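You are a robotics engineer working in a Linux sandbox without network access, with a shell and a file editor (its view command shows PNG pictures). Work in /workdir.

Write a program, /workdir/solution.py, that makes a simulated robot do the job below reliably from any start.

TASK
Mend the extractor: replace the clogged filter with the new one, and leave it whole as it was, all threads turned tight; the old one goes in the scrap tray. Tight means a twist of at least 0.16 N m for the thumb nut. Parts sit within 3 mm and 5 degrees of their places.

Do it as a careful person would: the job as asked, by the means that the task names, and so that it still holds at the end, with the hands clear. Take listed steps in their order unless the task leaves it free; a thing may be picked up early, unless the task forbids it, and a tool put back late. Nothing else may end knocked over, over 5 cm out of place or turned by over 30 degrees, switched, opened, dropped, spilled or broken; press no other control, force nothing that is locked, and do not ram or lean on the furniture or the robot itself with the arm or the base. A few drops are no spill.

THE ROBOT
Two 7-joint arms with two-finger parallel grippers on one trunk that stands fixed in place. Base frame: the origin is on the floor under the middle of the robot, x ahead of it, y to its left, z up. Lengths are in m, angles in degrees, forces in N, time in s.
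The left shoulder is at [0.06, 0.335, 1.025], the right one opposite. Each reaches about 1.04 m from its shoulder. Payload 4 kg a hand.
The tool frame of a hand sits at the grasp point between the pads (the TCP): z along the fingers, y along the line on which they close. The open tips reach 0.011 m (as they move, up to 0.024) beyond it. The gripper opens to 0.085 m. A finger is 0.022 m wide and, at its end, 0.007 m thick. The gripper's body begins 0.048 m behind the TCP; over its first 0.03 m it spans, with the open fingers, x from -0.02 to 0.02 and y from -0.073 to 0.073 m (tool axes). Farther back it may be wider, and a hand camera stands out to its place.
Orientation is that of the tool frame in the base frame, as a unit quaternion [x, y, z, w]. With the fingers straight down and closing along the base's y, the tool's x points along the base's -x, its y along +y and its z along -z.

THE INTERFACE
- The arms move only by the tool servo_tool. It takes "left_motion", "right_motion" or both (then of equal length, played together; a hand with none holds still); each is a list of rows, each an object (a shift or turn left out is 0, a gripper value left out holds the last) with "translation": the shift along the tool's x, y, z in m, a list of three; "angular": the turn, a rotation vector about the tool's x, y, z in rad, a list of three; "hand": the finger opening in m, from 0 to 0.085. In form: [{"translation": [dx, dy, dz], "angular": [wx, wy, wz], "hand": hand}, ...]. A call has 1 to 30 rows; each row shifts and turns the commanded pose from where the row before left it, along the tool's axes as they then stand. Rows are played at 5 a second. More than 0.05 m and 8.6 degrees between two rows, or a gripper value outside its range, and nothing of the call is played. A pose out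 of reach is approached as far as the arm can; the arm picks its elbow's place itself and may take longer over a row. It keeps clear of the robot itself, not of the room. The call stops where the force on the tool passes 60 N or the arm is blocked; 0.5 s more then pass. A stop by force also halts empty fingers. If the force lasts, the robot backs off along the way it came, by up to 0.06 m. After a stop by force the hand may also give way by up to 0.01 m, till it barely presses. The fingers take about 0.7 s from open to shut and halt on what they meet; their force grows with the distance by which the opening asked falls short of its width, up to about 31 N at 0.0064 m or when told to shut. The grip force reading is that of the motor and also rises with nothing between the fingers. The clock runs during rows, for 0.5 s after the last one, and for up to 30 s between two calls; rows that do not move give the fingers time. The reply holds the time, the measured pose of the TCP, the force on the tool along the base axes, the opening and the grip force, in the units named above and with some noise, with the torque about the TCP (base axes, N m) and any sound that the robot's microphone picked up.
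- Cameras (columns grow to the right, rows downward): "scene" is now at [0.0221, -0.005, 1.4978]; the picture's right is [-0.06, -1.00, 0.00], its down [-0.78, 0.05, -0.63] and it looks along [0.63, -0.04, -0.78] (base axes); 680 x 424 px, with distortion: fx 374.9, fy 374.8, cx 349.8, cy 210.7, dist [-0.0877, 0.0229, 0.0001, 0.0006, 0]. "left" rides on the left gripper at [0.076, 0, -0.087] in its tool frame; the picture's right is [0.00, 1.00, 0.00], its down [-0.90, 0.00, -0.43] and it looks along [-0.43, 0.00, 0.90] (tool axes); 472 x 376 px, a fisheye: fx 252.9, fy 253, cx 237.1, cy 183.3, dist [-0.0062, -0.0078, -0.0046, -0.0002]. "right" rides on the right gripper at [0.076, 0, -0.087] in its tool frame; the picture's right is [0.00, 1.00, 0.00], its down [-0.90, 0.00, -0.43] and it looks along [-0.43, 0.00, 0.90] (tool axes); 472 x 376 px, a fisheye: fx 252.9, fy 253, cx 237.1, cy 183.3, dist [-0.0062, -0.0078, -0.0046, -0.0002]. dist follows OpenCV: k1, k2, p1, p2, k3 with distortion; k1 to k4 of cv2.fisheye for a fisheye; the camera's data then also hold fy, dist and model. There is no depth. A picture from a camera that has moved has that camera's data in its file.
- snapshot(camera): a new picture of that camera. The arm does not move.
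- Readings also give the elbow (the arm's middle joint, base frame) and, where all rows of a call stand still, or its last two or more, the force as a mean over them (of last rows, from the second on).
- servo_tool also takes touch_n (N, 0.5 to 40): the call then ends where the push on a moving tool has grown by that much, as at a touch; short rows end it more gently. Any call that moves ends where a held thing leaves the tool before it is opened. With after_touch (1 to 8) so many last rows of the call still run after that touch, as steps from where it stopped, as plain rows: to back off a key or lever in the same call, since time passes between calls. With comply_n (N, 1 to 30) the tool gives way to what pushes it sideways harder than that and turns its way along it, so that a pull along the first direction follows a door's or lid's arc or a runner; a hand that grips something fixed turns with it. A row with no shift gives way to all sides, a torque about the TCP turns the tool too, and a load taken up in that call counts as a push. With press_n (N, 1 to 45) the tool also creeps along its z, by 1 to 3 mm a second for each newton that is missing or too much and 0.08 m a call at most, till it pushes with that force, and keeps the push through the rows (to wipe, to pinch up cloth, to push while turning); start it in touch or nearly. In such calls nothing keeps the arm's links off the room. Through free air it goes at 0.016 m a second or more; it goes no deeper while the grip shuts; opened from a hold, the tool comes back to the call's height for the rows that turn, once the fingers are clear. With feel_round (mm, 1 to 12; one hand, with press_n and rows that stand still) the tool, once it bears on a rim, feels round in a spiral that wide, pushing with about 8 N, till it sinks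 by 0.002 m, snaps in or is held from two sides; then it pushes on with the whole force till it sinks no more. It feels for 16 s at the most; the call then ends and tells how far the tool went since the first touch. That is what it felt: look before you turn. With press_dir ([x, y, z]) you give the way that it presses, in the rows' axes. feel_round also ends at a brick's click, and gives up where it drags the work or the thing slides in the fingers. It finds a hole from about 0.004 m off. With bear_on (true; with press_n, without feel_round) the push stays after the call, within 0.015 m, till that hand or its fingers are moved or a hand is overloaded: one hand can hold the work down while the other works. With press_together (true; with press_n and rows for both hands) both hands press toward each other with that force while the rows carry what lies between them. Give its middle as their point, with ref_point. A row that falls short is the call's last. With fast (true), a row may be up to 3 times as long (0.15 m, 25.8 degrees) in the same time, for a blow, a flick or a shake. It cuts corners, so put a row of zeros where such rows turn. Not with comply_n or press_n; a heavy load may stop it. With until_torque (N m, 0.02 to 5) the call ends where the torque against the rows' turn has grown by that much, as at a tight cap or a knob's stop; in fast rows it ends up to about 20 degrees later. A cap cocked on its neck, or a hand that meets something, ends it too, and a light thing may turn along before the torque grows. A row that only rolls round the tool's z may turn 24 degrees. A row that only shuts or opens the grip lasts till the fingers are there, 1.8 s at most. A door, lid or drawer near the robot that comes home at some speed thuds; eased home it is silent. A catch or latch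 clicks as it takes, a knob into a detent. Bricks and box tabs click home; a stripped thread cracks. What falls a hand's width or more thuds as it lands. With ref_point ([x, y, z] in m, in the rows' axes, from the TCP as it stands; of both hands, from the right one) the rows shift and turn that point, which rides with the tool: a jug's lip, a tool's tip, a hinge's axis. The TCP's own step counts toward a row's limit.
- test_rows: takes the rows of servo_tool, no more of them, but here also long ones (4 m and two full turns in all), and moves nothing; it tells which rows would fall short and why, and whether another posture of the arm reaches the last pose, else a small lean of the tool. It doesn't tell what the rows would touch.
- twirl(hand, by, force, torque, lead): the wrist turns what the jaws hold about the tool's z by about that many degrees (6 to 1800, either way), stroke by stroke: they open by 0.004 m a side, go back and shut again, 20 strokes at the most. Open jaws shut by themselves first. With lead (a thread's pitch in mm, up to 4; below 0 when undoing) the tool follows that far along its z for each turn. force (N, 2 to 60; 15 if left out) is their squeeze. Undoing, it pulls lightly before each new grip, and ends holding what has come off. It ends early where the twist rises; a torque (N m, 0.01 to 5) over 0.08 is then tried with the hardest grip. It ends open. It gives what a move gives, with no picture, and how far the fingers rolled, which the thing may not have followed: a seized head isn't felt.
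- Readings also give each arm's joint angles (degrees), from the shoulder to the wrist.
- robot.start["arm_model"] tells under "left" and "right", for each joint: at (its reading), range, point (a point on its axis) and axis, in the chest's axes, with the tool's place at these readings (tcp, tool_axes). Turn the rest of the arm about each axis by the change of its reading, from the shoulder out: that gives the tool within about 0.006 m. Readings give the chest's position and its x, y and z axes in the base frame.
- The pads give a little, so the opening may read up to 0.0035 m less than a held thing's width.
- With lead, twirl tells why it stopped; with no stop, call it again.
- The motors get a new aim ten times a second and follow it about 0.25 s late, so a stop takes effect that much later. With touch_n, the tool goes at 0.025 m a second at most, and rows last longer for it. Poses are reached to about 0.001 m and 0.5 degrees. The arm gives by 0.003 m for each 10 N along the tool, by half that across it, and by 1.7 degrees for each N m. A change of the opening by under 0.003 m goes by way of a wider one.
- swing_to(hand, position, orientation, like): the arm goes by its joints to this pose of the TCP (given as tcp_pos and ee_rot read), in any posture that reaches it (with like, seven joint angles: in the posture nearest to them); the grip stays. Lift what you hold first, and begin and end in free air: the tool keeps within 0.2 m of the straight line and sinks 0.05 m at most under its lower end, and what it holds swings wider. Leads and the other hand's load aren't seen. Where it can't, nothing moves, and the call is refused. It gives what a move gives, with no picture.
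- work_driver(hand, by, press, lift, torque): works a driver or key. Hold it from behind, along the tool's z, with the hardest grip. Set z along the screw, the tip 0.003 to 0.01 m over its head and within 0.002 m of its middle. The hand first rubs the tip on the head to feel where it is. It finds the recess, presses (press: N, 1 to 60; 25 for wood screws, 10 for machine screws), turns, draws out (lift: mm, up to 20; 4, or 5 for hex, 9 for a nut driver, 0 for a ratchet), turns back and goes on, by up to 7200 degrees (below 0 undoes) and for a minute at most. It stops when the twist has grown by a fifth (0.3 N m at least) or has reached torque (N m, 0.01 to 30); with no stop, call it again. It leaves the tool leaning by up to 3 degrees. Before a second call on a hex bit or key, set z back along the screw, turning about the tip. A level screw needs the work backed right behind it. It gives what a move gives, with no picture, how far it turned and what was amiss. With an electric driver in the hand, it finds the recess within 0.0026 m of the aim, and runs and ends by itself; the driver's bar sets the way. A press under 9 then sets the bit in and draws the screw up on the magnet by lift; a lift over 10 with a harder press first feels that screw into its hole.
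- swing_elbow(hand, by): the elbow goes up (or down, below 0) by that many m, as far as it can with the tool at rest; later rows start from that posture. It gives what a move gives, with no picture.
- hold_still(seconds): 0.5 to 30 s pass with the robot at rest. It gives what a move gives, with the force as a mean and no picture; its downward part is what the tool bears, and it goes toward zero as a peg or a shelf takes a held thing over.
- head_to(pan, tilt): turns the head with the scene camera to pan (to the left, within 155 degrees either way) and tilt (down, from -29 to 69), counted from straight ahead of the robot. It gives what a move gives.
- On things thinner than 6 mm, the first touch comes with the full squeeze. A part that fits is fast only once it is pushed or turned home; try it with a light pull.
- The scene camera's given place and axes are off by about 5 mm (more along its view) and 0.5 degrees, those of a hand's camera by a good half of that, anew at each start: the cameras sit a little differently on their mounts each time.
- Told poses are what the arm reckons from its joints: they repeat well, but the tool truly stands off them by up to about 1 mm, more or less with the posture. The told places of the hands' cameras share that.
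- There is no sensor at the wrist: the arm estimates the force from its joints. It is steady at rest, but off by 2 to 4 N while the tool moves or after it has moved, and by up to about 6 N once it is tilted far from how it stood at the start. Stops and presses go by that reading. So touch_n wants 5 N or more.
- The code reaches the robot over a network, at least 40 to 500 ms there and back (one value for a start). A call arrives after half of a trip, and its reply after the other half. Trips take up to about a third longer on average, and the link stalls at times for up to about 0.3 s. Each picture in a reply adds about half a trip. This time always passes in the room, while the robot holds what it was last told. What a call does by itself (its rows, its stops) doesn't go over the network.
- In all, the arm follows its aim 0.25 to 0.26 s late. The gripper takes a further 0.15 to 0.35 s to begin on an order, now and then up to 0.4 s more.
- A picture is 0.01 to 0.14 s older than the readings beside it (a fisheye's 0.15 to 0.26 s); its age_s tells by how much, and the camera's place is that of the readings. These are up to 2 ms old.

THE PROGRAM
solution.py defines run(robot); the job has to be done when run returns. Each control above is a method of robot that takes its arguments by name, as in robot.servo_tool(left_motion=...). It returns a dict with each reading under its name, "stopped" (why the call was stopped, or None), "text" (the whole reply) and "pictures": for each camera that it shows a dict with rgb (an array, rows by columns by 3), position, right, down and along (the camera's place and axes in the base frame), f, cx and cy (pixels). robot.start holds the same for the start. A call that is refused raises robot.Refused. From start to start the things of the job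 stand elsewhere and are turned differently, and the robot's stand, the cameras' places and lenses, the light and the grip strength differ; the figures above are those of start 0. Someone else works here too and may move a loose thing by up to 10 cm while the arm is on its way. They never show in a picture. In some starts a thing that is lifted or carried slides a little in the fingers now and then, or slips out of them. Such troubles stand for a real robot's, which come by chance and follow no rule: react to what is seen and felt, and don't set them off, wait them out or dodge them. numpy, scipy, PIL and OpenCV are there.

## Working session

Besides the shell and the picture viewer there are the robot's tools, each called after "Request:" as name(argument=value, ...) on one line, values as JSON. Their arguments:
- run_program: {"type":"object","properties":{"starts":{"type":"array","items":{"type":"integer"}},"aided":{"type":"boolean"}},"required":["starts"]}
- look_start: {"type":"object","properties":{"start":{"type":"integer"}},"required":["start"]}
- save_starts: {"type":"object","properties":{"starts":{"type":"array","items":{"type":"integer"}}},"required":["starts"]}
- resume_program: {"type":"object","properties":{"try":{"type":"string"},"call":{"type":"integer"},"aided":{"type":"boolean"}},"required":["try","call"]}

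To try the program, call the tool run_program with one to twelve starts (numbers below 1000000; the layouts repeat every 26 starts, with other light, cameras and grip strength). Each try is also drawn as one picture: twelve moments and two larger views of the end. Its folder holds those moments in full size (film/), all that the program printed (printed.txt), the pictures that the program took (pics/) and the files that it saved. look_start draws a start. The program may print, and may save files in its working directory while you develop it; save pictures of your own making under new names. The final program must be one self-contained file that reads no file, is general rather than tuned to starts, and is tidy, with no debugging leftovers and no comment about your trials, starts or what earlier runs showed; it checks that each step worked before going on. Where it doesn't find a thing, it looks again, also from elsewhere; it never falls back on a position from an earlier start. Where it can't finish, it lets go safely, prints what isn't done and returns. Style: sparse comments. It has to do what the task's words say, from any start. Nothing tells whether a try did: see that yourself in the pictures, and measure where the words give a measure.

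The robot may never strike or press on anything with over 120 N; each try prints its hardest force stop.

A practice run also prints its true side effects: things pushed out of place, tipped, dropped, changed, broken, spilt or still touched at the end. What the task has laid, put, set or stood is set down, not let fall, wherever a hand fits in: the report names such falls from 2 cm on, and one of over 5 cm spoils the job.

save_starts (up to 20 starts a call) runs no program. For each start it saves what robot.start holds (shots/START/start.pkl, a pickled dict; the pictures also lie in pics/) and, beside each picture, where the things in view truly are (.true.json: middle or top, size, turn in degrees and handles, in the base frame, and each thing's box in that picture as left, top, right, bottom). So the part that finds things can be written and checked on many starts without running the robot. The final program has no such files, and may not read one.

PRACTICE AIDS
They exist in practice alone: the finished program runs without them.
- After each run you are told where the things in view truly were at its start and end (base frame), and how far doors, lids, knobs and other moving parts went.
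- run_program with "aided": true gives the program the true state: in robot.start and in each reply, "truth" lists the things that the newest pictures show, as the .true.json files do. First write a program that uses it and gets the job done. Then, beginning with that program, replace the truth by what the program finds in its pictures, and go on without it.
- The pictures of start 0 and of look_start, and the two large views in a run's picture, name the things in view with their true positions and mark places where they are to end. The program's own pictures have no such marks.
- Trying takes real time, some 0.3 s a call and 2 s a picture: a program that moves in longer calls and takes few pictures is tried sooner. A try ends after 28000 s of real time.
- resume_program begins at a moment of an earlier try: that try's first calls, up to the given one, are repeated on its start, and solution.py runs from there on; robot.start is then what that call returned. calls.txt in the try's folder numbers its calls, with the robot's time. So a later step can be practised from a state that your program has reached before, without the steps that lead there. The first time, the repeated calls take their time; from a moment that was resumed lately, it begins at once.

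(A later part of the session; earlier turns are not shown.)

Request:
run_program(starts=[340,346,347,348,349,350,351,352,353,354,355,356])

```text
start 340: the program ran to its end; ended at 1122 s after 516 calls; force stops 0; side effects: none; picture: runs/040_start340/film.png
truly, at the start (base frame, m): new filter middle [0.706, -0.274, 0.752], turned 174.0 degrees; filter guard middle [0.698, -0.055, 0.83], turned -90.0 degrees; thumb nut middle [0.698, 0.018, 0.831], turned -90.0 degrees; thumb nut middle [0.698, -0.128, 0.831], turned -90.0 degrees; clogged filter middle [0.698, -0.055, 0.804], turned -90.0 degrees; scrap top [0.71, 0.158, 0.744], turned -96.0 degrees; scrap tray middle [0.71, 0.158, 0.755], turned -96.0 degrees; green lead middle [0.573, 0.422, 0.742]; fume extractor middle [0.698, -0.055, 0.787], turned -90.0 degrees; red lead middle [0.673, 0.422, 0.742]; pink mailer left inner wall middle [0.648, -0.49, 0.741], turned to -0.0 degrees (shut 90.0, open 0.0); pink mailer left wall top middle [0.648, -0.52, 0.741], turned to -0.0 degrees (shut 90.0, open 0.0); pink mailer left front ear middle [0.57, -0.56, 0.741], turned to -0.0 degrees (shut 90.0, open 0.0)
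truly, at the end (base frame, m): new filter middle [0.699, -0.054, 0.804], turned 90.0 degrees; filter guard middle [0.698, -0.054, 0.83], turned -90.0 degrees; thumb nut middle [0.698, 0.018, 0.831], turned -134.0 degrees; thumb nut middle [0.698, -0.128, 0.831], turned 123.0 degrees; clogged filter middle [0.698, 0.159, 0.756], turned -95.0 degrees; scrap top [0.71, 0.158, 0.744], turned -96.0 degrees; green lead middle [0.573, 0.422, 0.742]; green plug middle [0.551, 0.544, 0.746], turned -86.0 degrees; green plug middle [0.595, 0.544, 0.746], turned -98.0 degrees; pink mailer left front ear middle [0.57, -0.56, 0.741], turned to -0.0 degrees (shut 90.0, open 0.0); pink mailer left inner wall middle [0.648, -0.49, 0.741], turned to -0.0 degrees (shut 90.0, open 0.0); red lead middle [0.673, 0.422, 0.742]; pink mailer left wall top middle [0.648, -0.52, 0.741], turned to -0.0 degrees (shut 90.0, open 0.0); red plug middle [0.651, 0.544, 0.746], turned -82.0 degrees; pink mailer left outer wall middle [0.648, -0.551, 0.741], turned to -0.0 degrees (shut 90.0, open 0.0); pink mailer front wall middle [0.569, -0.665, 0.741], turned to 0.0 degrees (shut 90.0, open 0.0)
truly, parts that move: pink mailer left inner wall turns from 90 (shut) to 0 (open) degrees: -0 at the start, -0 to -0 on the way, -0 at the end; pink mailer left wall top turns from 90 (shut) to 0 (open) degrees: -0 at the start, -0 to -0 on the way, -0 at the end; pink mailer left front ear turns from 90 (shut) to 0 (open) degrees: -0 at the start, -0 to -0 on the way, -0 at the end; pink mailer left outer wall turns from 90 (shut) to 0 (open) degrees: -0 at the start, -0 to -0 on the way, -0 at the end; pink mailer front wall turns from 90 (shut) to 0 (open) degrees: 0 at the start, 0 to 0 on the way,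 0 at the end; pink mailer left back ear turns from 90 (shut) to 0 (open) degrees: 0 at the start, 0 to 0 on the way, 0 at the end; pink mailer left lid wing turns from 90 (shut) to 0 (open) degrees: 0 at the start, 0 to 0 on the way, 0 at the end; pink mailer back wall turns from 90 (shut) to 0 (open) degrees: -0 at the start, -0 to -0 on the way, -0 at the end
Done: find the parts.
Done: calibrate the right camera.
Done: calibrate the left camera.
Done: take off the left thumb nut.
Done: take off the right thumb nut.
Done: take off the guard.
Done: put the clogged filter in the scrap tray.
Trying to fit the new filter: the new filter slipped out of the fingers
Trying to fit the new filter: the new filter slipped out of the fingers
Trying to fit the new filter: the new filter is no longer there
Done: fit the new filter.
Done: fit the guard.
Done: fit and tighten the right thumb nut.
Done: fit and tighten the left thumb nut.
Done: see that the clogged filter is still in the scrap tray.
Done: clear the left hand.
Done: clear the right hand.

start 346: the program ran to its end; ended at 978 s after 412 calls; force stops 0; side effects: none; picture: runs/040_start346/film.png
truly, at the start (base frame, m): new filter middle [0.643, -0.341, 0.752], turned -37.0 degrees; filter guard middle [0.698, -0.055, 0.83], turned -90.0 degrees; thumb nut middle [0.698, 0.018, 0.831], turned -90.0 degrees; thumb nut middle [0.698, -0.128, 0.831], turned -90.0 degrees; clogged filter middle [0.698, -0.055, 0.804], turned -90.0 degrees; scrap top [0.705, 0.133, 0.744], turned -89.0 degrees; fume extractor middle [0.698, -0.055, 0.787], turned -90.0 degrees; pink mailer left inner wall middle [0.648, -0.49, 0.741], turned to -0.0 degrees (shut 90.0, open 0.0); pink mailer left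 wall top middle [0.648, -0.52, 0.741], turned to -0.0 degrees (shut 90.0, open 0.0); pink mailer left front ear middle [0.57, -0.56, 0.741], turned to -0.0 degrees (shut 90.0, open 0.0); scrap tray middle [0.705, 0.133, 0.755], turned -89.0 degrees; pink mailer left outer wall middle [0.648, -0.551, 0.741], turned to -0.0 degrees (shut 90.0, open 0.0)
truly, at the end (base frame, m): new filter middle [0.699, -0.054, 0.804], turned -90.0 degrees; filter guard middle [0.699, -0.054, 0.83], turned -90.0 degrees; thumb nut middle [0.699, 0.018, 0.831], turned -148.0 degrees; thumb nut middle [0.698, -0.128, 0.831], turned -52.0 degrees; clogged filter middle [0.694, 0.132, 0.756], turned -89.0 degrees; scrap top [0.705, 0.133, 0.744], turned -89.0 degrees; green lead middle [0.573, 0.422, 0.742]; green plug middle [0.551, 0.544, 0.746], turned -86.0 degrees; green plug middle [0.595, 0.544, 0.746], turned -98.0 degrees; pink mailer left front ear middle [0.57, -0.56, 0.741], turned to -0.0 degrees (shut 90.0, open 0.0); pink mailer left inner wall middle [0.648, -0.49, 0.741], turned to -0.0 degrees (shut 90.0, open 0.0); red lead middle [0.673, 0.422, 0.742]; pink mailer left wall top middle [0.648, -0.52, 0.741], turned to -0.0 degrees (shut 90.0, open 0.0); red plug middle [0.651, 0.544, 0.746], turned -82.0 degrees; pink mailer left outer wall middle [0.648, -0.551, 0.741], turned to -0.0 degrees (shut 90.0, open 0.0); pink mailer front wall middle [0.569, -0.665, 0.741], turned to 0.0 degrees (shut 90.0, open 0.0)
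truly, parts that move: pink mailer left inner wall turns from 90 (shut) to 0 (open) degrees: -0 at the start, -0 to -0 on the way, -0 at the end; pink mailer left wall top turns from 90 (shut) to 0 (open) degrees: -0 at the start, -0 to -0 on the way, -0 at the end; pink mailer left front ear turns from 90 (shut) to 0 (open) degrees: -0 at the start, -0 to -0 on the way, -0 at the end; pink mailer left outer wall turns from 90 (shut) to 0 (open) degrees: -0 at the start, -0 to -0 on the way, -0 at the end; pink mailer front wall turns from 90 (shut) to 0 (open) degrees: 0 at the start, 0 to 0 on the way, 0 at the end; pink mailer left back ear turns from 90 (shut) to 0 (open) degrees: 0 at the start, 0 to 0 on the way, 0 at the end; pink mailer left lid wing turns from 90 (shut) to 0 (open) degrees: 0 at the start, 0 to 0 on the way, 0 at the end; pink mailer back wall turns from 90 (shut) to 0 (open) degrees: -0 at the start, -0 to -0 on the way, -0 at the end
Done: find the parts.
Done: calibrate the right camera.
Done: calibrate the left camera.
Done: take off the left thumb nut.
Done: take off the right thumb nut.
Done: take off the guard.
Done: put the clogged filter in the scrap tray.
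Done: fit the new filter.
Done: fit the guard.
Done: fit and tighten the right thumb nut.
Done: fit and tighten the left thumb nut.
Done: see that the clogged filter is still in the scrap tray.
Done: clear the left hand.
Done: clear the right hand.

start 347: the program ran to its end; ended at 945 s after 418 calls; force stops 0; side effects: none; picture: runs/040_start347/film.png
truly, at the start (base frame, m): new filter middle [0.603, -0.299, 0.752], turned 10.0 degrees; filter guard middle [0.648, -0.055, 0.83], turned -90.0 degrees; thumb nut middle [0.648, 0.018, 0.831], turned -90.0 degrees; thumb nut middle [0.648, -0.128, 0.831], turned -90.0 degrees; clogged filter middle [0.648, -0.055, 0.804], turned -90.0 degrees; scrap top [0.687, 0.148, 0.744], turned -85.0 degrees; scrap tray middle [0.687, 0.148, 0.755], turned -85.0 degrees; fume extractor middle [0.648, -0.055, 0.787], turned -90.0 degrees; green lead middle [0.523, 0.422, 0.742]; red lead middle [0.623, 0.422, 0.742]; pink mailer left inner wall middle [0.598, -0.49, 0.741], turned to -0.0 degrees (shut 90.0, open 0.0); pink mailer left wall top middle [0.598, -0.52, 0.741], turned to -0.0 degrees (shut 90.0, open 0.0); pink mailer left front ear middle [0.52, -0.56, 0.741], turned to -0.0 degrees (shut 90.0, open 0.0); pink mailer left outer wall middle [0.598, -0.551, 0.741], turned to -0.0 degrees (shut 90.0, open 0.0)
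truly, at the end (base frame, m): new filter middle [0.648, -0.055, 0.804], turned 90.0 degrees; filter guard middle [0.648, -0.054, 0.83], turned -90.0 degrees; thumb nut middle [0.647, 0.018, 0.831], turned -54.0 degrees; thumb nut middle [0.648, -0.128, 0.831], turned -63.0 degrees; clogged filter middle [0.675, 0.146, 0.756], turned -86.0 degrees; scrap top [0.687, 0.148, 0.744], turned -85.0 degrees; green lead middle [0.523, 0.422, 0.742]; green plug middle [0.501, 0.544, 0.746], turned -86.0 degrees; green plug middle [0.545, 0.544, 0.746], turned -98.0 degrees; pink mailer left front ear middle [0.52, -0.56, 0.741], turned to -0.0 degrees (shut 90.0, open 0.0); pink mailer left inner wall middle [0.598, -0.49, 0.741], turned to -0.0 degrees (shut 90.0, open 0.0); red lead middle [0.623, 0.422, 0.742]; pink mailer left wall top middle [0.598, -0.52, 0.741], turned to -0.0 degrees (shut 90.0, open 0.0); red plug middle [0.601, 0.544, 0.746], turned -82.0 degrees; pink mailer left outer wall middle [0.598, -0.551, 0.741], turned to -0.0 degrees (shut 90.0, open 0.0); red plug middle [0.645, 0.544, 0.746], turned -96.0 degrees
truly, parts that move: pink mailer left inner wall turns from 90 (shut) to 0 (open) degrees: -0 at the start, -0 to -0 on the way, -0 at the end; pink mailer left wall top turns from 90 (shut) to 0 (open) degrees: -0 at the start, -0 to -0 on the way, -0 at the end; pink mailer left front ear turns from 90 (shut) to 0 (open) degrees: -0 at the start, -0 to -0 on the way, -0 at the end; pink mailer left outer wall turns from 90 (shut) to 0 (open) degrees: -0 at the start, -0 to -0 on the way, -0 at the end; pink mailer front wall turns from 90 (shut) to 0 (open) degrees: 0 at the start, 0 to 0 on the way, 0 at the end; pink mailer left back ear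 turns from 90 (shut) to 0 (open) degrees: 0 at the start, 0 to 0 on the way, 0 at the end; pink mailer left lid wing turns from 90 (shut) to 0 (open) degrees: 0 at the start, 0 to 0 on the way, 0 at the end
Done: find the parts.
Done: calibrate the right camera.
Done: calibrate the left camera.
Done: take off the left thumb nut.
Done: take off the right thumb nut.
Done: take off the guard.
Done: put the clogged filter in the scrap tray.
Done: fit the new filter.
Done: fit the guard.
Done: fit and tighten the right thumb nut.
Done: fit and tighten the left thumb nut.
Done: see that the clogged filter is still in the scrap tray.
Done: clear the left hand.
Done: clear the right hand.

start 348: the program ran to its end; ended at 987 s after 441 calls; force stops 0; side effects: none; picture: runs/040_start348/film.png
truly, at the start (base frame, m): new filter middle [0.644, -0.257, 0.752], turned -132.0 degrees; filter guard middle [0.648, -0.055, 0.83], turned -90.0 degrees; thumb nut middle [0.648, 0.018, 0.831], turned -90.0 degrees; thumb nut middle [0.648, -0.128, 0.831], turned -90.0 degrees; clogged filter middle [0.648, -0.055, 0.804], turned -90.0 degrees; scrap top [0.576, 0.166, 0.744], turned -89.0 degrees; scrap tray middle [0.576, 0.166, 0.755], turned -89.0 degrees; pink mailer left inner wall middle [0.598, -0.49, 0.741], turned to -0.0 degrees (shut 90.0, open 0.0); pink mailer left wall top middle [0.598, -0.52, 0.741], turned to -0.0 degrees (shut 90.0, open 0.0); fume extractor middle [0.648, -0.055, 0.787], turned -90.0 degrees; pink mailer left front ear middle [0.52, -0.56, 0.741], turned to -0.0 degrees (shut 90.0, open 0.0); pink mailer left outer wall middle [0.598, -0.551, 0.741], turned to -0.0 degrees (shut 90.0, open 0.0); green lead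 middle [0.523, 0.422, 0.742]; red lead middle [0.623, 0.422, 0.742]; pink mailer left back ear middle [0.676, -0.56, 0.741], turned to 0.0 degrees (shut 90.0, open 0.0); pink mailer left lid wing middle [0.757, -0.567, 0.741], turned to 0.0 degrees (shut 90.0, open 0.0)
truly, at the end (base frame, m): new filter middle [0.648, -0.055, 0.804], turned -90.0 degrees; filter guard middle [0.648, -0.055, 0.83], turned -90.0 degrees; thumb nut middle [0.648, 0.018, 0.831], turned -53.0 degrees; thumb nut middle [0.648, -0.128, 0.831], turned -51.0 degrees; clogged filter middle [0.565, 0.165, 0.756], turned -89.0 degrees; scrap top [0.576, 0.166, 0.744], turned -89.0 degrees; green lead middle [0.523, 0.422, 0.742]; green plug middle [0.501, 0.544, 0.746], turned -86.0 degrees; green plug middle [0.545, 0.544, 0.746], turned -98.0 degrees; pink mailer left front ear middle [0.52, -0.56, 0.741], turned to -0.0 degrees (shut 90.0, open 0.0); pink mailer left inner wall middle [0.598, -0.49, 0.741], turned to -0.0 degrees (shut 90.0, open 0.0); red lead middle [0.623, 0.422, 0.742]; pink mailer left wall top middle [0.598, -0.52, 0.741], turned to -0.0 degrees (shut 90.0, open 0.0); red plug middle [0.601, 0.544, 0.746], turned -82.0 degrees; pink mailer left outer wall middle [0.598, -0.551, 0.741], turned to -0.0 degrees (shut 90.0, open 0.0); red plug middle [0.645, 0.544, 0.746], turned -96.0 degrees
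truly, parts that move: pink mailer left inner wall turns from 90 (shut) to 0 (open) degrees: -0 at the start, -0 to -0 on the way, -0 at the end; pink mailer left wall top turns from 90 (shut) to 0 (open) degrees: -0 at the start, -0 to -0 on the way, -0 at the end; pink mailer left front ear turns from 90 (shut) to 0 (open) degrees: -0 at the start, -0 to -0 on the way, -0 at the end; pink mailer left outer wall turns from 90 (shut) to 0 (open) degrees: -0 at the start, -0 to -0 on the way, -0 at the end; pink mailer left back ear turns from 90 (shut) to 0 (open) degrees: 0 at the start, 0 to 0 on the way, 0 at the end; pink mailer left lid wing turns from 90 (shut) to 0 (open) degrees: 0 at the start, 0 to 0 on the way, 0 at the end; pink mailer front wall turns from 90 (shut) to 0 (open) degrees: 0 at the start, 0 to 0 on the way, 0 at the end
Done: find the parts.
Done: calibrate the right camera.
Done: calibrate the left camera.
Done: take off the left thumb nut.
Done: take off the right thumb nut.
Done: take off the guard.
Done: put the clogged filter in the scrap tray.
Trying to fit the new filter: the new filter slipped out of the fingers
Done: fit the new filter.
Done: fit the guard.
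Done: fit and tighten the right thumb nut.
Done: fit and tighten the left thumb nut.
Done: see that the clogged filter is still in the scrap tray.
Done: clear the left hand.
Done: clear the right hand.

start 349: the program ran to its end; ended at 932 s after 427 calls; force stops 0; side effects: none; picture: runs/040_start349/film.png
truly, at the start (base frame, m): new filter middle [0.587, -0.254, 0.752], turned 91.0 degrees; filter guard middle [0.598, 0.045, 0.83], turned -90.0 degrees; thumb nut middle [0.598, 0.118, 0.831], turned -90.0 degrees; thumb nut middle [0.598, -0.028, 0.831], turned -90.0 degrees; clogged filter middle [0.598, 0.045, 0.804], turned -90.0 degrees; scrap top [0.682, 0.256, 0.744], turned -97.0 degrees; scrap tray middle [0.682, 0.256, 0.755], turned -97.0 degrees; fume extractor middle [0.598, 0.045, 0.787], turned -90.0 degrees; green lead middle [0.473, 0.522, 0.742]; red lead middle [0.573, 0.522, 0.742]
truly, at the end (base frame, m): new filter middle [0.597, 0.045, 0.804], turned 89.0 degrees; filter guard middle [0.596, 0.044, 0.83], turned -91.0 degrees; thumb nut middle [0.598, 0.118, 0.831], turned -53.0 degrees; thumb nut middle [0.596, -0.028, 0.831], turned -52.0 degrees; clogged filter middle [0.671, 0.258, 0.756], turned -97.0 degrees; scrap top [0.682, 0.256, 0.744], turned -97.0 degrees; pink mailer left front ear middle [0.47, -0.459, 0.741], turned to -0.0 degrees (shut 90.0, open 0.0); pink mailer left inner wall middle [0.548, -0.39, 0.741], turned to -0.0 degrees (shut 90.0, open 0.0); green lead middle [0.473, 0.522, 0.742]; pink mailer left wall top middle [0.548, -0.42, 0.741], turned to -0.0 degrees (shut 90.0, open 0.0); pink mailer left outer wall middle [0.548, -0.451, 0.741], turned to -0.0 degrees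 (shut 90.0, open 0.0); pink mailer front wall middle [0.469, -0.565, 0.741], turned to 0.0 degrees (shut 90.0, open 0.0); red lead middle [0.573, 0.522, 0.742]; pink mailer middle [0.548, -0.565, 0.741], turned -90.0 degrees; pink mailer left back ear middle [0.626, -0.459, 0.741], turned to 0.0 degrees (shut 90.0, open 0.0); green plug middle [0.451, 0.644, 0.746], turned -86.0 degrees
truly, parts that move: pink mailer left front ear turns from 90 (shut) to 0 (open) degrees: -0 at the start, -0 to -0 on the way, -0 at the end; pink mailer left inner wall turns from 90 (shut) to 0 (open) degrees: -0 at the start, -0 to -0 on the way, -0 at the end; pink mailer left wall top turns from 90 (shut) to 0 (open) degrees: -0 at the start, -0 to -0 on the way, -0 at the end; pink mailer left outer wall turns from 90 (shut) to 0 (open) degrees: -0 at the start, -0 to -0 on the way, -0 at the end; pink mailer front wall turns from 90 (shut) to 0 (open) degrees: 0 at the start, 0 to 0 on the way, 0 at the end; pink mailer left back ear turns from 90 (shut) to 0 (open) degrees: 0 at the start, 0 to 0 on the way, 0 at the end; pink mailer left lid wing turns from 90 (shut) to 0 (open) degrees: 0 at the start, 0 to 0 on the way, 0 at the end; pink mailer back wall turns from 90 (shut) to 0 (open) degrees: -0 at the start, -0 to -0 on the way, -0 at the end
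Done: find the parts.
Done: calibrate the left camera.
Done: calibrate the right camera.
Done: take off the left thumb nut.
Done: take off the right thumb nut.
Done: take off the guard.
Done: put the clogged filter in the scrap tray.
Done: fit the new filter.
Done: fit the guard.
Done: fit and tighten the right thumb nut.
Done: fit and tighten the left thumb nut.
Done: see that the clogged filter is still in the scrap tray.
Done: clear the left hand.
Done: clear the right hand.

start 350: the program ran to its end; ended at 1138 s after 422 calls; force stops 0; side effects: none; picture: runs/040_start350/film.png
truly, at the start (base frame, m): new filter middle [0.641, -0.327, 0.752], turned -80.0 degrees; filter guard middle [0.598, -0.105, 0.83], turned -90.0 degrees; thumb nut middle [0.598, -0.032, 0.831], turned -90.0 degrees; thumb nut middle [0.598, -0.178, 0.831], turned -90.0 degrees; clogged filter middle [0.598, -0.105, 0.804], turned -90.0 degrees; scrap top [0.577, 0.078, 0.744], turned -92.0 degrees; scrap tray middle [0.577, 0.078, 0.755], turned -92.0 degrees; fume extractor middle [0.598, -0.105, 0.787], turned -90.0 degrees; pink mailer left inner wall middle [0.548, -0.54, 0.741], turned to -0.0 degrees (shut 90.0, open 0.0); green lead middle [0.473, 0.372, 0.742]; pink mailer left wall top middle [0.548, -0.57, 0.741], turned to -0.0 degrees (shut 90.0, open 0.0)
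truly, at the end (base frame, m): new filter middle [0.598, -0.105, 0.804], turned -90.0 degrees; filter guard middle [0.599, -0.105, 0.83], turned -90.0 degrees; thumb nut middle [0.598, -0.033, 0.831], turned 127.0 degrees; thumb nut middle [0.598, -0.179, 0.831], turned -49.0 degrees; clogged filter middle [0.565, 0.078, 0.756], turned -91.0 degrees; scrap top [0.577, 0.078, 0.744], turned -92.0 degrees; green lead middle [0.473, 0.372, 0.742]; green plug middle [0.451, 0.494, 0.746], turned -86.0 degrees; green plug middle [0.495, 0.494, 0.746], turned -98.0 degrees; red plug middle [0.551, 0.494, 0.746], turned -82.0 degrees; red lead middle [0.573, 0.372, 0.742]; red plug middle [0.595, 0.494, 0.746], turned -96.0 degrees; pink mailer left inner wall middle [0.548, -0.54, 0.741], turned to -0.0 degrees (shut 90.0, open 0.0); pink mailer left wall top middle [0.548, -0.57, 0.741], turned to -0.0 degrees (shut 90.0, open 0.0); pink mailer left front ear middle [0.47, -0.609, 0.741], turned to -0.0 degrees (shut 90.0, open 0.0); pink mailer left outer wall middle [0.548, -0.601, 0.741], turned to -0.0 degrees (shut 90.0, open 0.0)
truly, parts that move: pink mailer left inner wall turns from 90 (shut) to 0 (open) degrees: -0 at the start, -0 to -0 on the way, -0 at the end; pink mailer left wall top turns from 90 (shut) to 0 (open) degrees: -0 at the start, -0 to -0 on the way, -0 at the end; pink mailer left front ear turns from 90 (shut) to 0 (open) degrees: -0 at the start, -0 to -0 on the way, -0 at the end; pink mailer left outer wall turns from 90 (shut) to 0 (open) degrees: -0 at the start, -0 to -0 on the way, -0 at the end; pink mailer left back ear turns from 90 (shut) to 0 (open) degrees: 0 at the start, 0 to 0 on the way, 0 at the end; pink mailer front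 wall turns from 90 (shut) to 0 (open) degrees: 0 at the start, 0 to 0 on the way, 0 at the end; pink mailer left lid wing turns from 90 (shut) to 0 (open) degrees: 0 at the start, 0 to 0 on the way, 0 at the end
Done: find the parts.
Done: calibrate the right camera.
Done: calibrate the left camera.
Done: take off the left thumb nut.
Done: take off the right thumb nut.
Done: take off the guard.
Done: put the clogged filter in the scrap tray.
Done: fit the new filter.
Done: fit the guard.
Done: fit and tighten the right thumb nut.
Done: fit and tighten the left thumb nut.
Done: see that the clogged filter is still in the scrap tray.
Done: clear the left hand.
Done: clear the right hand.

start 351: the program ran to its end; ended at 1028 s after 430 calls; force stops 0; side effects: none; picture: runs/040_start351/film.png
truly, at the start (base frame, m): new filter middle [0.588, -0.224, 0.752], turned 73.0 degrees; filter guard middle [0.648, -0.005, 0.83], turned -90.0 degrees; thumb nut middle [0.648, 0.068, 0.831], turned -90.0 degrees; thumb nut middle [0.648, -0.078, 0.831], turned -90.0 degrees; clogged filter middle [0.648, -0.005, 0.804], turned -90.0 degrees; scrap top [0.61, 0.203, 0.744], turned -100.0 degrees; scrap tray middle [0.61, 0.203, 0.755], turned -100.0 degrees; pink mailer left inner wall middle [0.598, -0.44, 0.741], turned to -0.0 degrees (shut 90.0, open 0.0); pink mailer left wall top middle [0.598, -0.47, 0.741], turned to -0.0 degrees (shut 90.0, open 0.0); pink mailer left front ear middle [0.52, -0.509, 0.741], turned to -0.0 degrees (shut 90.0, open 0.0); green lead middle [0.523, 0.472, 0.742]; fume extractor middle [0.648, -0.005, 0.787], turned -90.0 degrees; pink mailer left outer wall middle [0.598, -0.501, 0.741], turned to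 -0.0 degrees (shut 90.0, open 0.0); red lead middle [0.623, 0.472, 0.742]; pink mailer left back ear middle [0.676, -0.509, 0.741], turned to 0.0 degrees (shut 90.0, open 0.0)
truly, at the end (base frame, m): new filter middle [0.647, -0.005, 0.804], turned 90.0 degrees; filter guard middle [0.647, -0.003, 0.83], turned -89.0 degrees; thumb nut middle [0.646, 0.069, 0.831], turned -52.0 degrees; thumb nut middle [0.648, -0.077, 0.831], turned -50.0 degrees; clogged filter middle [0.599, 0.205, 0.756], turned -99.0 degrees; scrap top [0.61, 0.203, 0.744], turned -100.0 degrees; green lead middle [0.523, 0.472, 0.742]; pink mailer left front ear middle [0.52, -0.509, 0.741], turned to -0.0 degrees (shut 90.0, open 0.0); pink mailer left inner wall middle [0.598, -0.44, 0.741], turned to -0.0 degrees (shut 90.0, open 0.0); pink mailer left wall top middle [0.598, -0.47, 0.741], turned to -0.0 degrees (shut 90.0, open 0.0); green plug middle [0.501, 0.594, 0.746], turned -86.0 degrees; pink mailer left outer wall middle [0.598, -0.501, 0.741], turned to -0.0 degrees (shut 90.0, open 0.0); red lead middle [0.623, 0.472, 0.742]; green plug middle [0.545, 0.594, 0.746], turned -98.0 degrees; pink mailer front wall middle [0.519, -0.615, 0.741], turned to 0.0 degrees (shut 90.0, open 0.0); red plug middle [0.601, 0.594, 0.746], turned -82.0 degrees
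truly, parts that move: pink mailer left inner wall turns from 90 (shut) to 0 (open) degrees: -0 at the start, -0 to -0 on the way, -0 at the end; pink mailer left wall top turns from 90 (shut) to 0 (open) degrees: -0 at the start, -0 to -0 on the way, -0 at the end; pink mailer left front ear turns from 90 (shut) to 0 (open) degrees: -0 at the start, -0 to -0 on the way, -0 at the end; pink mailer left outer wall turns from 90 (shut) to 0 (open) degrees: -0 at the start, -0 to -0 on the way, -0 at the end; pink mailer left back ear turns from 90 (shut) to 0 (open) degrees: 0 at the start, 0 to 0 on the way, 0 at the end; pink mailer front wall turns from 90 (shut) to 0 (open) degrees: 0 at the start, 0 to 0 on the way, 0 at the end; pink mailer left lid wing turns from 90 (shut) to 0 (open) degrees: 0 at the start, 0 to 0 on the way, 0 at the end; pink mailer lid turns from 90 (shut) to 0 (open) degrees: -0 at the start, -0 to -0 on the way, -0 at the end
Done: find the parts.
Done: calibrate the right camera.
Done: calibrate the left camera.
Done: take off the left thumb nut.
Done: take off the right thumb nut.
Done: take off the guard.
Done: put the clogged filter in the scrap tray.
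Done: fit the new filter.
Done: fit the guard.
Done: fit and tighten the right thumb nut.
Done: fit and tighten the left thumb nut.
Done: see that the clogged filter is still in the scrap tray.
Done: clear the left hand.
Done: clear the right hand.

start 352: the program ran to its end; ended at 1128 s after 414 calls; force stops 0; side effects: none; picture: runs/040_start352/film.png
truly, at the start (base frame, m): new filter middle [0.693, -0.258, 0.752], turned -148.0 degrees; filter guard middle [0.698, -0.055, 0.83], turned -90.0 degrees; thumb nut middle [0.698, 0.018, 0.831], turned -90.0 degrees; thumb nut middle [0.698, -0.128, 0.831], turned -90.0 degrees; clogged filter middle [0.698, -0.055, 0.804], turned -90.0 degrees; scrap top [0.679, 0.134, 0.744], turned -93.0 degrees; scrap tray middle [0.679, 0.134, 0.755], turned -93.0 degrees; fume extractor middle [0.698, -0.055, 0.787], turned -90.0 degrees; pink mailer left inner wall middle [0.648, -0.49, 0.741], turned to -0.0 degrees (shut 90.0, open 0.0)
truly, at the end (base frame, m): new filter middle [0.698, -0.054, 0.804], turned -90.0 degrees; filter guard middle [0.698, -0.055, 0.83], turned -90.0 degrees; thumb nut middle [0.698, 0.018, 0.831], turned -144.0 degrees; thumb nut middle [0.698, -0.128, 0.831], turned -53.0 degrees; clogged filter middle [0.667, 0.135, 0.756], turned -93.0 degrees; scrap top [0.679, 0.134, 0.744], turned -93.0 degrees; green lead middle [0.573, 0.422, 0.742]; green plug middle [0.551, 0.544, 0.746], turned -86.0 degrees; pink mailer left front ear middle [0.57, -0.56, 0.741], turned to -0.0 degrees (shut 90.0, open 0.0); green plug middle [0.595, 0.544, 0.746], turned -98.0 degrees; pink mailer left inner wall middle [0.648, -0.49, 0.741], turned to -0.0 degrees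 (shut 90.0, open 0.0); red lead middle [0.673, 0.422, 0.742]; pink mailer left wall top middle [0.648, -0.52, 0.741], turned to -0.0 degrees (shut 90.0, open 0.0); red plug middle [0.651, 0.544, 0.746], turned -82.0 degrees; pink mailer left outer wall middle [0.648, -0.551, 0.741], turned to -0.0 degrees (shut 90.0, open 0.0); pink mailer front wall middle [0.569, -0.665, 0.741], turned to 0.0 degrees (shut 90.0, open 0.0)
truly, parts that move: pink mailer left inner wall turns from 90 (shut) to 0 (open) degrees: -0 at the start, -0 to -0 on the way, -0 at the end; pink mailer left front ear turns from 90 (shut) to 0 (open) degrees: -0 at the start, -0 to -0 on the way, -0 at the end; pink mailer left wall top turns from 90 (shut) to 0 (open) degrees: -0 at the start, -0 to -0 on the way, -0 at the end; pink mailer left outer wall turns from 90 (shut) to 0 (open) degrees: -0 at the start, -0 to -0 on the way, -0 at the end; pink mailer front wall turns from 90 (shut) to 0 (open) degrees: 0 at the start, 0 to 0 on the way, 0 at the end; pink mailer left back ear turns from 90 (shut) to 0 (open) degrees: 0 at the start, 0 to 0 on the way, 0 at the end; pink mailer left lid wing turns from 90 (shut) to 0 (open) degrees: 0 at the start, 0 to 0 on the way, 0 at the end; pink mailer back wall turns from 90 (shut) to 0 (open) degrees: -0 at the start, -0 to -0 on the way, -0 at the end
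Done: find the parts.
Done: calibrate the right camera.
Done: calibrate the left camera.
Done: take off the left thumb nut.
Done: take off the right thumb nut.
Done: take off the guard.
Done: put the clogged filter in the scrap tray.
Done: fit the new filter.
Done: fit the guard.
Done: fit and tighten the right thumb nut.
Done: fit and tighten the left thumb nut.
Done: see that the clogged filter is still in the scrap tray.
Done: clear the left hand.
Done: clear the right hand.

start 353: the program ran to its end; ended at 975 s after 427 calls; force stops 0; side effects: none; picture: runs/040_start353/film.png
truly, at the start (base frame, m): new filter middle [0.718, -0.3, 0.752], turned -130.0 degrees; filter guard middle [0.698, -0.055, 0.83], turned -90.0 degrees; thumb nut middle [0.698, 0.018, 0.831], turned -90.0 degrees; thumb nut middle [0.698, -0.128, 0.831], turned -90.0 degrees; clogged filter middle [0.698, -0.055, 0.804], turned -90.0 degrees; scrap top [0.632, 0.147, 0.744], turned -94.0 degrees; scrap tray middle [0.632, 0.147, 0.755], turned -94.0 degrees; green lead middle [0.573, 0.422, 0.742]; red lead middle [0.673, 0.422, 0.742]; fume extractor middle [0.698, -0.055, 0.787], turned -90.0 degrees
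truly, at the end (base frame, m): new filter middle [0.699, -0.055, 0.804], turned -90.0 degrees; filter guard middle [0.698, -0.056, 0.83], turned -90.0 degrees; thumb nut middle [0.698, 0.018, 0.831], turned -98.0 degrees; thumb nut middle [0.698, -0.128, 0.831], turned -52.0 degrees; clogged filter middle [0.62, 0.147, 0.756], turned -94.0 degrees; scrap top [0.632, 0.147, 0.744], turned -94.0 degrees; green lead middle [0.573, 0.422, 0.742]; green plug middle [0.551, 0.544, 0.746], turned -86.0 degrees; pink mailer left front ear middle [0.57, -0.56, 0.741], turned to -0.0 degrees (shut 90.0, open 0.0); green plug middle [0.595, 0.544, 0.746], turned -98.0 degrees; pink mailer left inner wall middle [0.648, -0.49, 0.741], turned to -0.0 degrees (shut 90.0, open 0.0); red lead middle [0.673, 0.422, 0.742]; pink mailer left wall top middle [0.648, -0.52, 0.741], turned to -0.0 degrees (shut 90.0, open 0.0); red plug middle [0.651, 0.544, 0.746], turned -82.0 degrees; pink mailer left outer wall middle [0.648, -0.551, 0.741], turned to -0.0 degrees (shut 90.0, open 0.0); pink mailer front wall middle [0.569, -0.665, 0.741], turned to 0.0 degrees (shut 90.0, open 0.0)
truly, parts that move: pink mailer left front ear turns from 90 (shut) to 0 (open) degrees: -0 at the start, -0 to -0 on the way, -0 at the end; pink mailer left inner wall turns from 90 (shut) to 0 (open) degrees: -0 at the start, -0 to -0 on the way, -0 at the end; pink mailer left wall top turns from 90 (shut) to 0 (open) degrees: -0 at the start, -0 to -0 on the way, -0 at the end; pink mailer left outer wall turns from 90 (shut) to 0 (open) degrees: -0 at the start, -0 to -0 on the way, -0 at the end; pink mailer front wall turns from 90 (shut) to 0 (open) degrees: 0 at the start, 0 to 0 on the way,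 0 at the end; pink mailer left back ear turns from 90 (shut) to 0 (open) degrees: 0 at the start, 0 to 0 on the way, 0 at the end; pink mailer left lid wing turns from 90 (shut) to 0 (open) degrees: 0 at the start, 0 to 0 on the way, 0 at the end
Done: find the parts.
Done: calibrate the right camera.
Done: calibrate the left camera.
Done: take off the left thumb nut.
Done: take off the right thumb nut.
Done: take off the guard.
Done: put the clogged filter in the scrap tray.
Done: fit the new filter.
Done: fit the guard.
Done: fit and tighten the right thumb nut.
Done: fit and tighten the left thumb nut.
Done: see that the clogged filter is still in the scrap tray.
Done: clear the left hand.
Done: clear the right hand.

start 354: the program ran to its end; ended at 970 s after 422 calls; force stops 0; side effects: none; picture: runs/040_start354/film.png
truly, at the start (base frame, m): new filter middle [0.714, -0.141, 0.752], turned 9.0 degrees; filter guard middle [0.698, 0.095, 0.83], turned -90.0 degrees; thumb nut middle [0.698, 0.168, 0.831], turned -90.0 degrees; thumb nut middle [0.698, 0.022, 0.831], turned -90.0 degrees; clogged filter middle [0.698, 0.095, 0.804], turned -90.0 degrees; scrap top [0.635, 0.276, 0.744], turned -91.0 degrees; scrap tray middle [0.635, 0.276, 0.755], turned -91.0 degrees; pink mailer left inner wall middle [0.648, -0.34, 0.741], turned to -0.0 degrees (shut 90.0, open 0.0); pink mailer left wall top middle [0.648, -0.37, 0.741], turned to -0.0 degrees (shut 90.0, open 0.0); pink mailer left front ear middle [0.57, -0.41, 0.741], turned to -0.0 degrees (shut 90.0, open 0.0); green lead middle [0.573, 0.572, 0.742]; pink mailer left outer wall middle [0.648, -0.401, 0.741], turned to -0.0 degrees (shut 90.0, open 0.0); red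 lead middle [0.673, 0.572, 0.742]; fume extractor middle [0.698, 0.095, 0.787], turned -90.0 degrees; pink mailer left back ear middle [0.726, -0.41, 0.741], turned to 0.0 degrees (shut 90.0, open 0.0)
truly, at the end (base frame, m): new filter middle [0.698, 0.095, 0.804], turned 90.0 degrees; filter guard middle [0.698, 0.095, 0.83], turned -90.0 degrees; thumb nut middle [0.698, 0.168, 0.831], turned 112.0 degrees; thumb nut middle [0.697, 0.022, 0.831], turned 127.0 degrees; clogged filter middle [0.623, 0.276, 0.756], turned -91.0 degrees; scrap top [0.635, 0.276, 0.744], turned -91.0 degrees; pink mailer left front ear middle [0.57, -0.41, 0.741], turned to -0.0 degrees (shut 90.0, open 0.0); pink mailer front wall middle [0.569, -0.515, 0.741], turned to 0.0 degrees (shut 90.0, open 0.0); green lead middle [0.573, 0.572, 0.742]; pink mailer left outer wall middle [0.648, -0.401, 0.741], turned to -0.0 degrees (shut 90.0, open 0.0); pink mailer left wall top middle [0.648, -0.37, 0.741], turned to -0.0 degrees (shut 90.0, open 0.0); pink mailer left inner wall middle [0.648, -0.34, 0.741], turned to -0.0 degrees (shut 90.0, open 0.0); scrap tray middle [0.635, 0.276, 0.755], turned -91.0 degrees; pink mailer middle [0.648, -0.515, 0.741], turned -90.0 degrees; pink mailer right front ear middle [0.57, -0.621, 0.741], turned to -0.0 degrees (shut 90.0, open 0.0); red lead middle [0.673, 0.572, 0.742]
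truly, parts that move: pink mailer left inner wall turns from 90 (shut) to 0 (open) degrees: -0 at the start, -0 to -0 on the way, -0 at the end; pink mailer left wall top turns from 90 (shut) to 0 (open) degrees: -0 at the start, -0 to -0 on the way, -0 at the end; pink mailer left front ear turns from 90 (shut) to 0 (open) degrees: -0 at the start, -0 to -0 on the way, -0 at the end; pink mailer left outer wall turns from 90 (shut) to 0 (open) degrees: -0 at the start, -0 to -0 on the way, -0 at the end; pink mailer left back ear turns from 90 (shut) to 0 (open) degrees: 0 at the start, 0 to 0 on the way, 0 at the end; pink mailer front wall turns from 90 (shut) to 0 (open) degrees: 0 at the start, 0 to 0 on the way, 0 at the end; pink mailer right front ear turns from 90 (shut) to 0 (open) degrees: -0 at the start, -0 to -0 on the way, -0 at the end; pink mailer left lid wing turns from 90 (shut) to 0 (open) degrees: 0 at the start, 0 to 0 on the way, 0 at the end
Done: find the parts.
Done: calibrate the left camera.
Done: calibrate the right camera.
Done: take off the left thumb nut.
Done: take off the right thumb nut.
Done: take off the guard.
Done: put the clogged filter in the scrap tray.
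Done: fit the new filter.
Done: fit the guard.
Done: fit and tighten the right thumb nut.
Done: fit and tighten the left thumb nut.
Done: see that the clogged filter is still in the scrap tray.
Done: clear the left hand.
Done: clear the right hand.

start 355: the program ran to its end; ended at 966 s after 420 calls; force stops 0; side effects: none; picture: runs/040_start355/film.png
truly, at the start (base frame, m): new filter middle [0.704, -0.318, 0.752], turned 125.0 degrees; filter guard middle [0.698, -0.005, 0.83], turned -90.0 degrees; thumb nut middle [0.698, 0.068, 0.831], turned -90.0 degrees; thumb nut middle [0.698, -0.078, 0.831], turned -90.0 degrees; clogged filter middle [0.698, -0.005, 0.804], turned -90.0 degrees; scrap top [0.731, 0.188, 0.744], turned -89.0 degrees; fume extractor middle [0.698, -0.005, 0.787], turned -90.0 degrees; scrap tray middle [0.731, 0.188, 0.755], turned -89.0 degrees; pink mailer left inner wall middle [0.648, -0.44, 0.741], turned to -0.0 degrees (shut 90.0, open 0.0); pink mailer left front ear middle [0.57, -0.51, 0.741], turned to -0.0 degrees (shut 90.0, open 0.0); pink mailer left wall top middle [0.648, -0.47, 0.741], turned to -0.0 degrees (shut 90.0, open 0.0); pink mailer left outer wall middle [0.648, -0.501, 0.741], turned to -0.0 degrees (shut 90.0, open 0.0); green lead middle [0.573, 0.472, 0.742]
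truly, at the end (base frame, m): new filter middle [0.697, -0.005, 0.804], turned 90.0 degrees; filter guard middle [0.698, -0.004, 0.83], turned -90.0 degrees; thumb nut middle [0.698, 0.068, 0.831], turned -81.0 degrees; thumb nut middle [0.698, -0.078, 0.831], turned -53.0 degrees; clogged filter middle [0.72, 0.188, 0.756], turned -89.0 degrees; scrap top [0.731, 0.188, 0.744], turned -89.0 degrees; green lead middle [0.573, 0.472, 0.742]; pink mailer left front ear middle [0.57, -0.51, 0.741], turned to -0.0 degrees (shut 90.0, open 0.0); green plug middle [0.551, 0.594, 0.746], turned -86.0 degrees; pink mailer left inner wall middle [0.648, -0.44, 0.741], turned to -0.0 degrees (shut 90.0, open 0.0); pink mailer left wall top middle [0.648, -0.47, 0.741], turned to -0.0 degrees (shut 90.0, open 0.0); pink mailer left outer wall middle [0.648, -0.501, 0.741], turned to -0.0 degrees (shut 90.0, open 0.0); green plug middle [0.595, 0.594, 0.746], turned -98.0 degrees; red lead middle [0.673, 0.472, 0.742]; pink mailer front wall middle [0.569, -0.615, 0.741], turned to 0.0 degrees (shut 90.0, open 0.0); red plug middle [0.651, 0.594, 0.746], turned -82.0 degrees
truly, parts that move: pink mailer left inner wall turns from 90 (shut) to 0 (open) degrees: -0 at the start, -0 to -0 on the way, -0 at the end; pink mailer left front ear turns from 90 (shut) to 0 (open) degrees: -0 at the start, -0 to -0 on the way, -0 at the end; pink mailer left wall top turns from 90 (shut) to 0 (open) degrees: -0 at the start, -0 to -0 on the way, -0 at the end; pink mailer left outer wall turns from 90 (shut) to 0 (open) degrees: -0 at the start, -0 to -0 on the way, -0 at the end; pink mailer front wall turns from 90 (shut) to 0 (open) degrees: 0 at the start, 0 to 0 on the way, 0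 at the end; pink mailer left back ear turns from 90 (shut) to 0 (open) degrees: 0 at the start, 0 to 0 on the way, 0 at the end; pink mailer left lid wing turns from 90 (shut) to 0 (open) degrees: 0 at the start, 0 to 0 on the way, 0 at the end; pink mailer back wall turns from 90 (shut) to 0 (open) degrees: -0 at the start, -0 to -0 on the way, -0 at the end
Done: find the parts.
Done: calibrate the right camera.
Done: calibrate the left camera.
Done: take off the left thumb nut.
Done: take off the right thumb nut.
Done: take off the guard.
Done: put the clogged filter in the scrap tray.
Done: fit the new filter.
Done: fit the guard.
Done: fit and tighten the right thumb nut.
Done: fit and tighten the left thumb nut.
Done: see that the clogged filter is still in the scrap tray.
Done: clear the left hand.
Done: clear the right hand.

start 356: the program ran to its end; ended at 970 s after 426 calls; force stops 0; side effects: none; picture: runs/040_start356/film.png
truly, at the start (base frame, m): new filter middle [0.618, -0.256, 0.752], turned -129.0 degrees; filter guard middle [0.648, -0.055, 0.83], turned -90.0 degrees; thumb nut middle [0.648, 0.018, 0.831], turned -90.0 degrees; thumb nut middle [0.648, -0.128, 0.831], turned -90.0 degrees; clogged filter middle [0.648, -0.055, 0.804], turned -90.0 degrees; scrap top [0.578, 0.173, 0.744], turned -89.0 degrees; scrap tray middle [0.578, 0.173, 0.755], turned -89.0 degrees; fume extractor middle [0.648, -0.055, 0.787], turned -90.0 degrees; green lead middle [0.523, 0.422, 0.742]; red lead middle [0.623, 0.422, 0.742]; pink mailer left inner wall middle [0.598, -0.49, 0.741], turned to -0.0 degrees (shut 90.0, open 0.0); pink mailer left wall top middle [0.598, -0.52, 0.741], turned to -0.0 degrees (shut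 90.0, open 0.0); pink mailer left front ear middle [0.52, -0.56, 0.741], turned to -0.0 degrees (shut 90.0, open 0.0); pink mailer left outer wall middle [0.598, -0.551, 0.741], turned to -0.0 degrees (shut 90.0, open 0.0)
truly, at the end (base frame, m): new filter middle [0.648, -0.055, 0.804], turned -90.0 degrees; filter guard middle [0.649, -0.055, 0.83], turned -90.0 degrees; thumb nut middle [0.648, 0.018, 0.831], turned -60.0 degrees; thumb nut middle [0.648, -0.128, 0.831], turned -60.0 degrees; clogged filter middle [0.566, 0.172, 0.756], turned -90.0 degrees; scrap top [0.578, 0.173, 0.744], turned -89.0 degrees; green lead middle [0.523, 0.422, 0.742]; green plug middle [0.501, 0.544, 0.746], turned -86.0 degrees; green plug middle [0.545, 0.544, 0.746], turned -98.0 degrees; pink mailer left front ear middle [0.52, -0.56, 0.741], turned to -0.0 degrees (shut 90.0, open 0.0); pink mailer left inner wall middle [0.598, -0.49, 0.741], turned to -0.0 degrees (shut 90.0, open 0.0); red lead middle [0.623, 0.422, 0.742]; pink mailer left wall top middle [0.598, -0.52, 0.741], turned to -0.0 degrees (shut 90.0, open 0.0); red plug middle [0.601, 0.544, 0.746], turned -82.0 degrees; pink mailer left outer wall middle [0.598, -0.551, 0.741], turned to -0.0 degrees (shut 90.0, open 0.0); red plug middle [0.645, 0.544, 0.746], turned -96.0 degrees
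truly, parts that move: pink mailer left inner wall turns from 90 (shut) to 0 (open) degrees: -0 at the start, -0 to -0 on the way, -0 at the end; pink mailer left wall top turns from 90 (shut) to 0 (open) degrees: -0 at the start, -0 to -0 on the way, -0 at the end; pink mailer left front ear turns from 90 (shut) to 0 (open) degrees: -0 at the start, -0 to -0 on the way, -0 at the end; pink mailer left outer wall turns from 90 (shut) to 0 (open) degrees: -0 at the start, -0 to -0 on the way, -0 at the end; pink mailer front wall turns from 90 (shut) to 0 (open) degrees: 0 at the start, 0 to 0 on the way, 0 at the end; pink mailer left back ear turns from 90 (shut) to 0 (open) degrees: 0 at the start, 0 to 0 on the way, 0 at the end; pink mailer left lid wing turns from 90 (shut) to 0 (open) degrees: 0 at the start, 0 to 0 on the way, 0 at the end
Done: find the parts.
Done: calibrate the right camera.
Done: calibrate the left camera.
Done: take off the left thumb nut.
Done: take off the right thumb nut.
Done: take off the guard.
Done: put the clogged filter in the scrap tray.
Done: fit the new filter.
Done: fit the guard.
Done: fit and tighten the right thumb nut.
Done: fit and tighten the left thumb nut.
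Done: see that the clogged filter is still in the scrap tray.
Done: clear the left hand.
Done: clear the right hand.
```

```bash
cd /workdir && ls runs/040_start340 runs/040_start340/film && python - <<'E'
from PIL import Image, ImageDraw
import glob
ims=[]
for d in sorted(glob.glob('runs/040_start*')):
    fs=sorted(glob.glob(d+'/film/*'))
    im=Image.open(fs[-1]).convert('RGB'); print(fs[-1], im.size)
    im=im.resize((480,int(480*im.size[1]/im.size[0])))
    ImageDraw.Draw(im).text((4,4),d[-3:],fill=(255,0,0))
    ims.append(im)
w,h=ims[0].size
M=Image.new('RGB',(w*4,h*3))
for i,im in enumerate(ims): M.paste(im,((i%4)*w,(i//4)*h))
M.save('dev/m.png')
E
```

```text
runs/040_start340:
calls.txt
film
film.png
pics
printed.txt
solution.py

runs/040_start340/film:
00_0s.png
01_25s.png
02_66s.png
03_109s.png
04_182s.png
05_242s.png
06_365s.png
07_454s.png
08_634s.png
09_789s.png
10_1034s.png
11_1122s.png
runs/040_start340/film/11_1122s.png (640, 400)
runs/040_start346/film/11_978s.png (640, 400)
runs/040_start347/film/11_945s.png (640, 400)
runs/040_start348/film/11_987s.png (640, 400)
runs/040_start349/film/11_932s.png (640, 400)
runs/040_start350/film/11_1138s.png (640, 400)
runs/040_start351/film/11_1028s.png (640, 400)
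runs/040_start352/film/11_1128s.png (640, 400)
runs/040_start353/film/11_975s.png (640, 400)
runs/040_start354/film/11_970s.png (640, 400)
runs/040_start355/film/11_966s.png (640, 400)
runs/040_start356/film/11_970s.png (640, 400)
```

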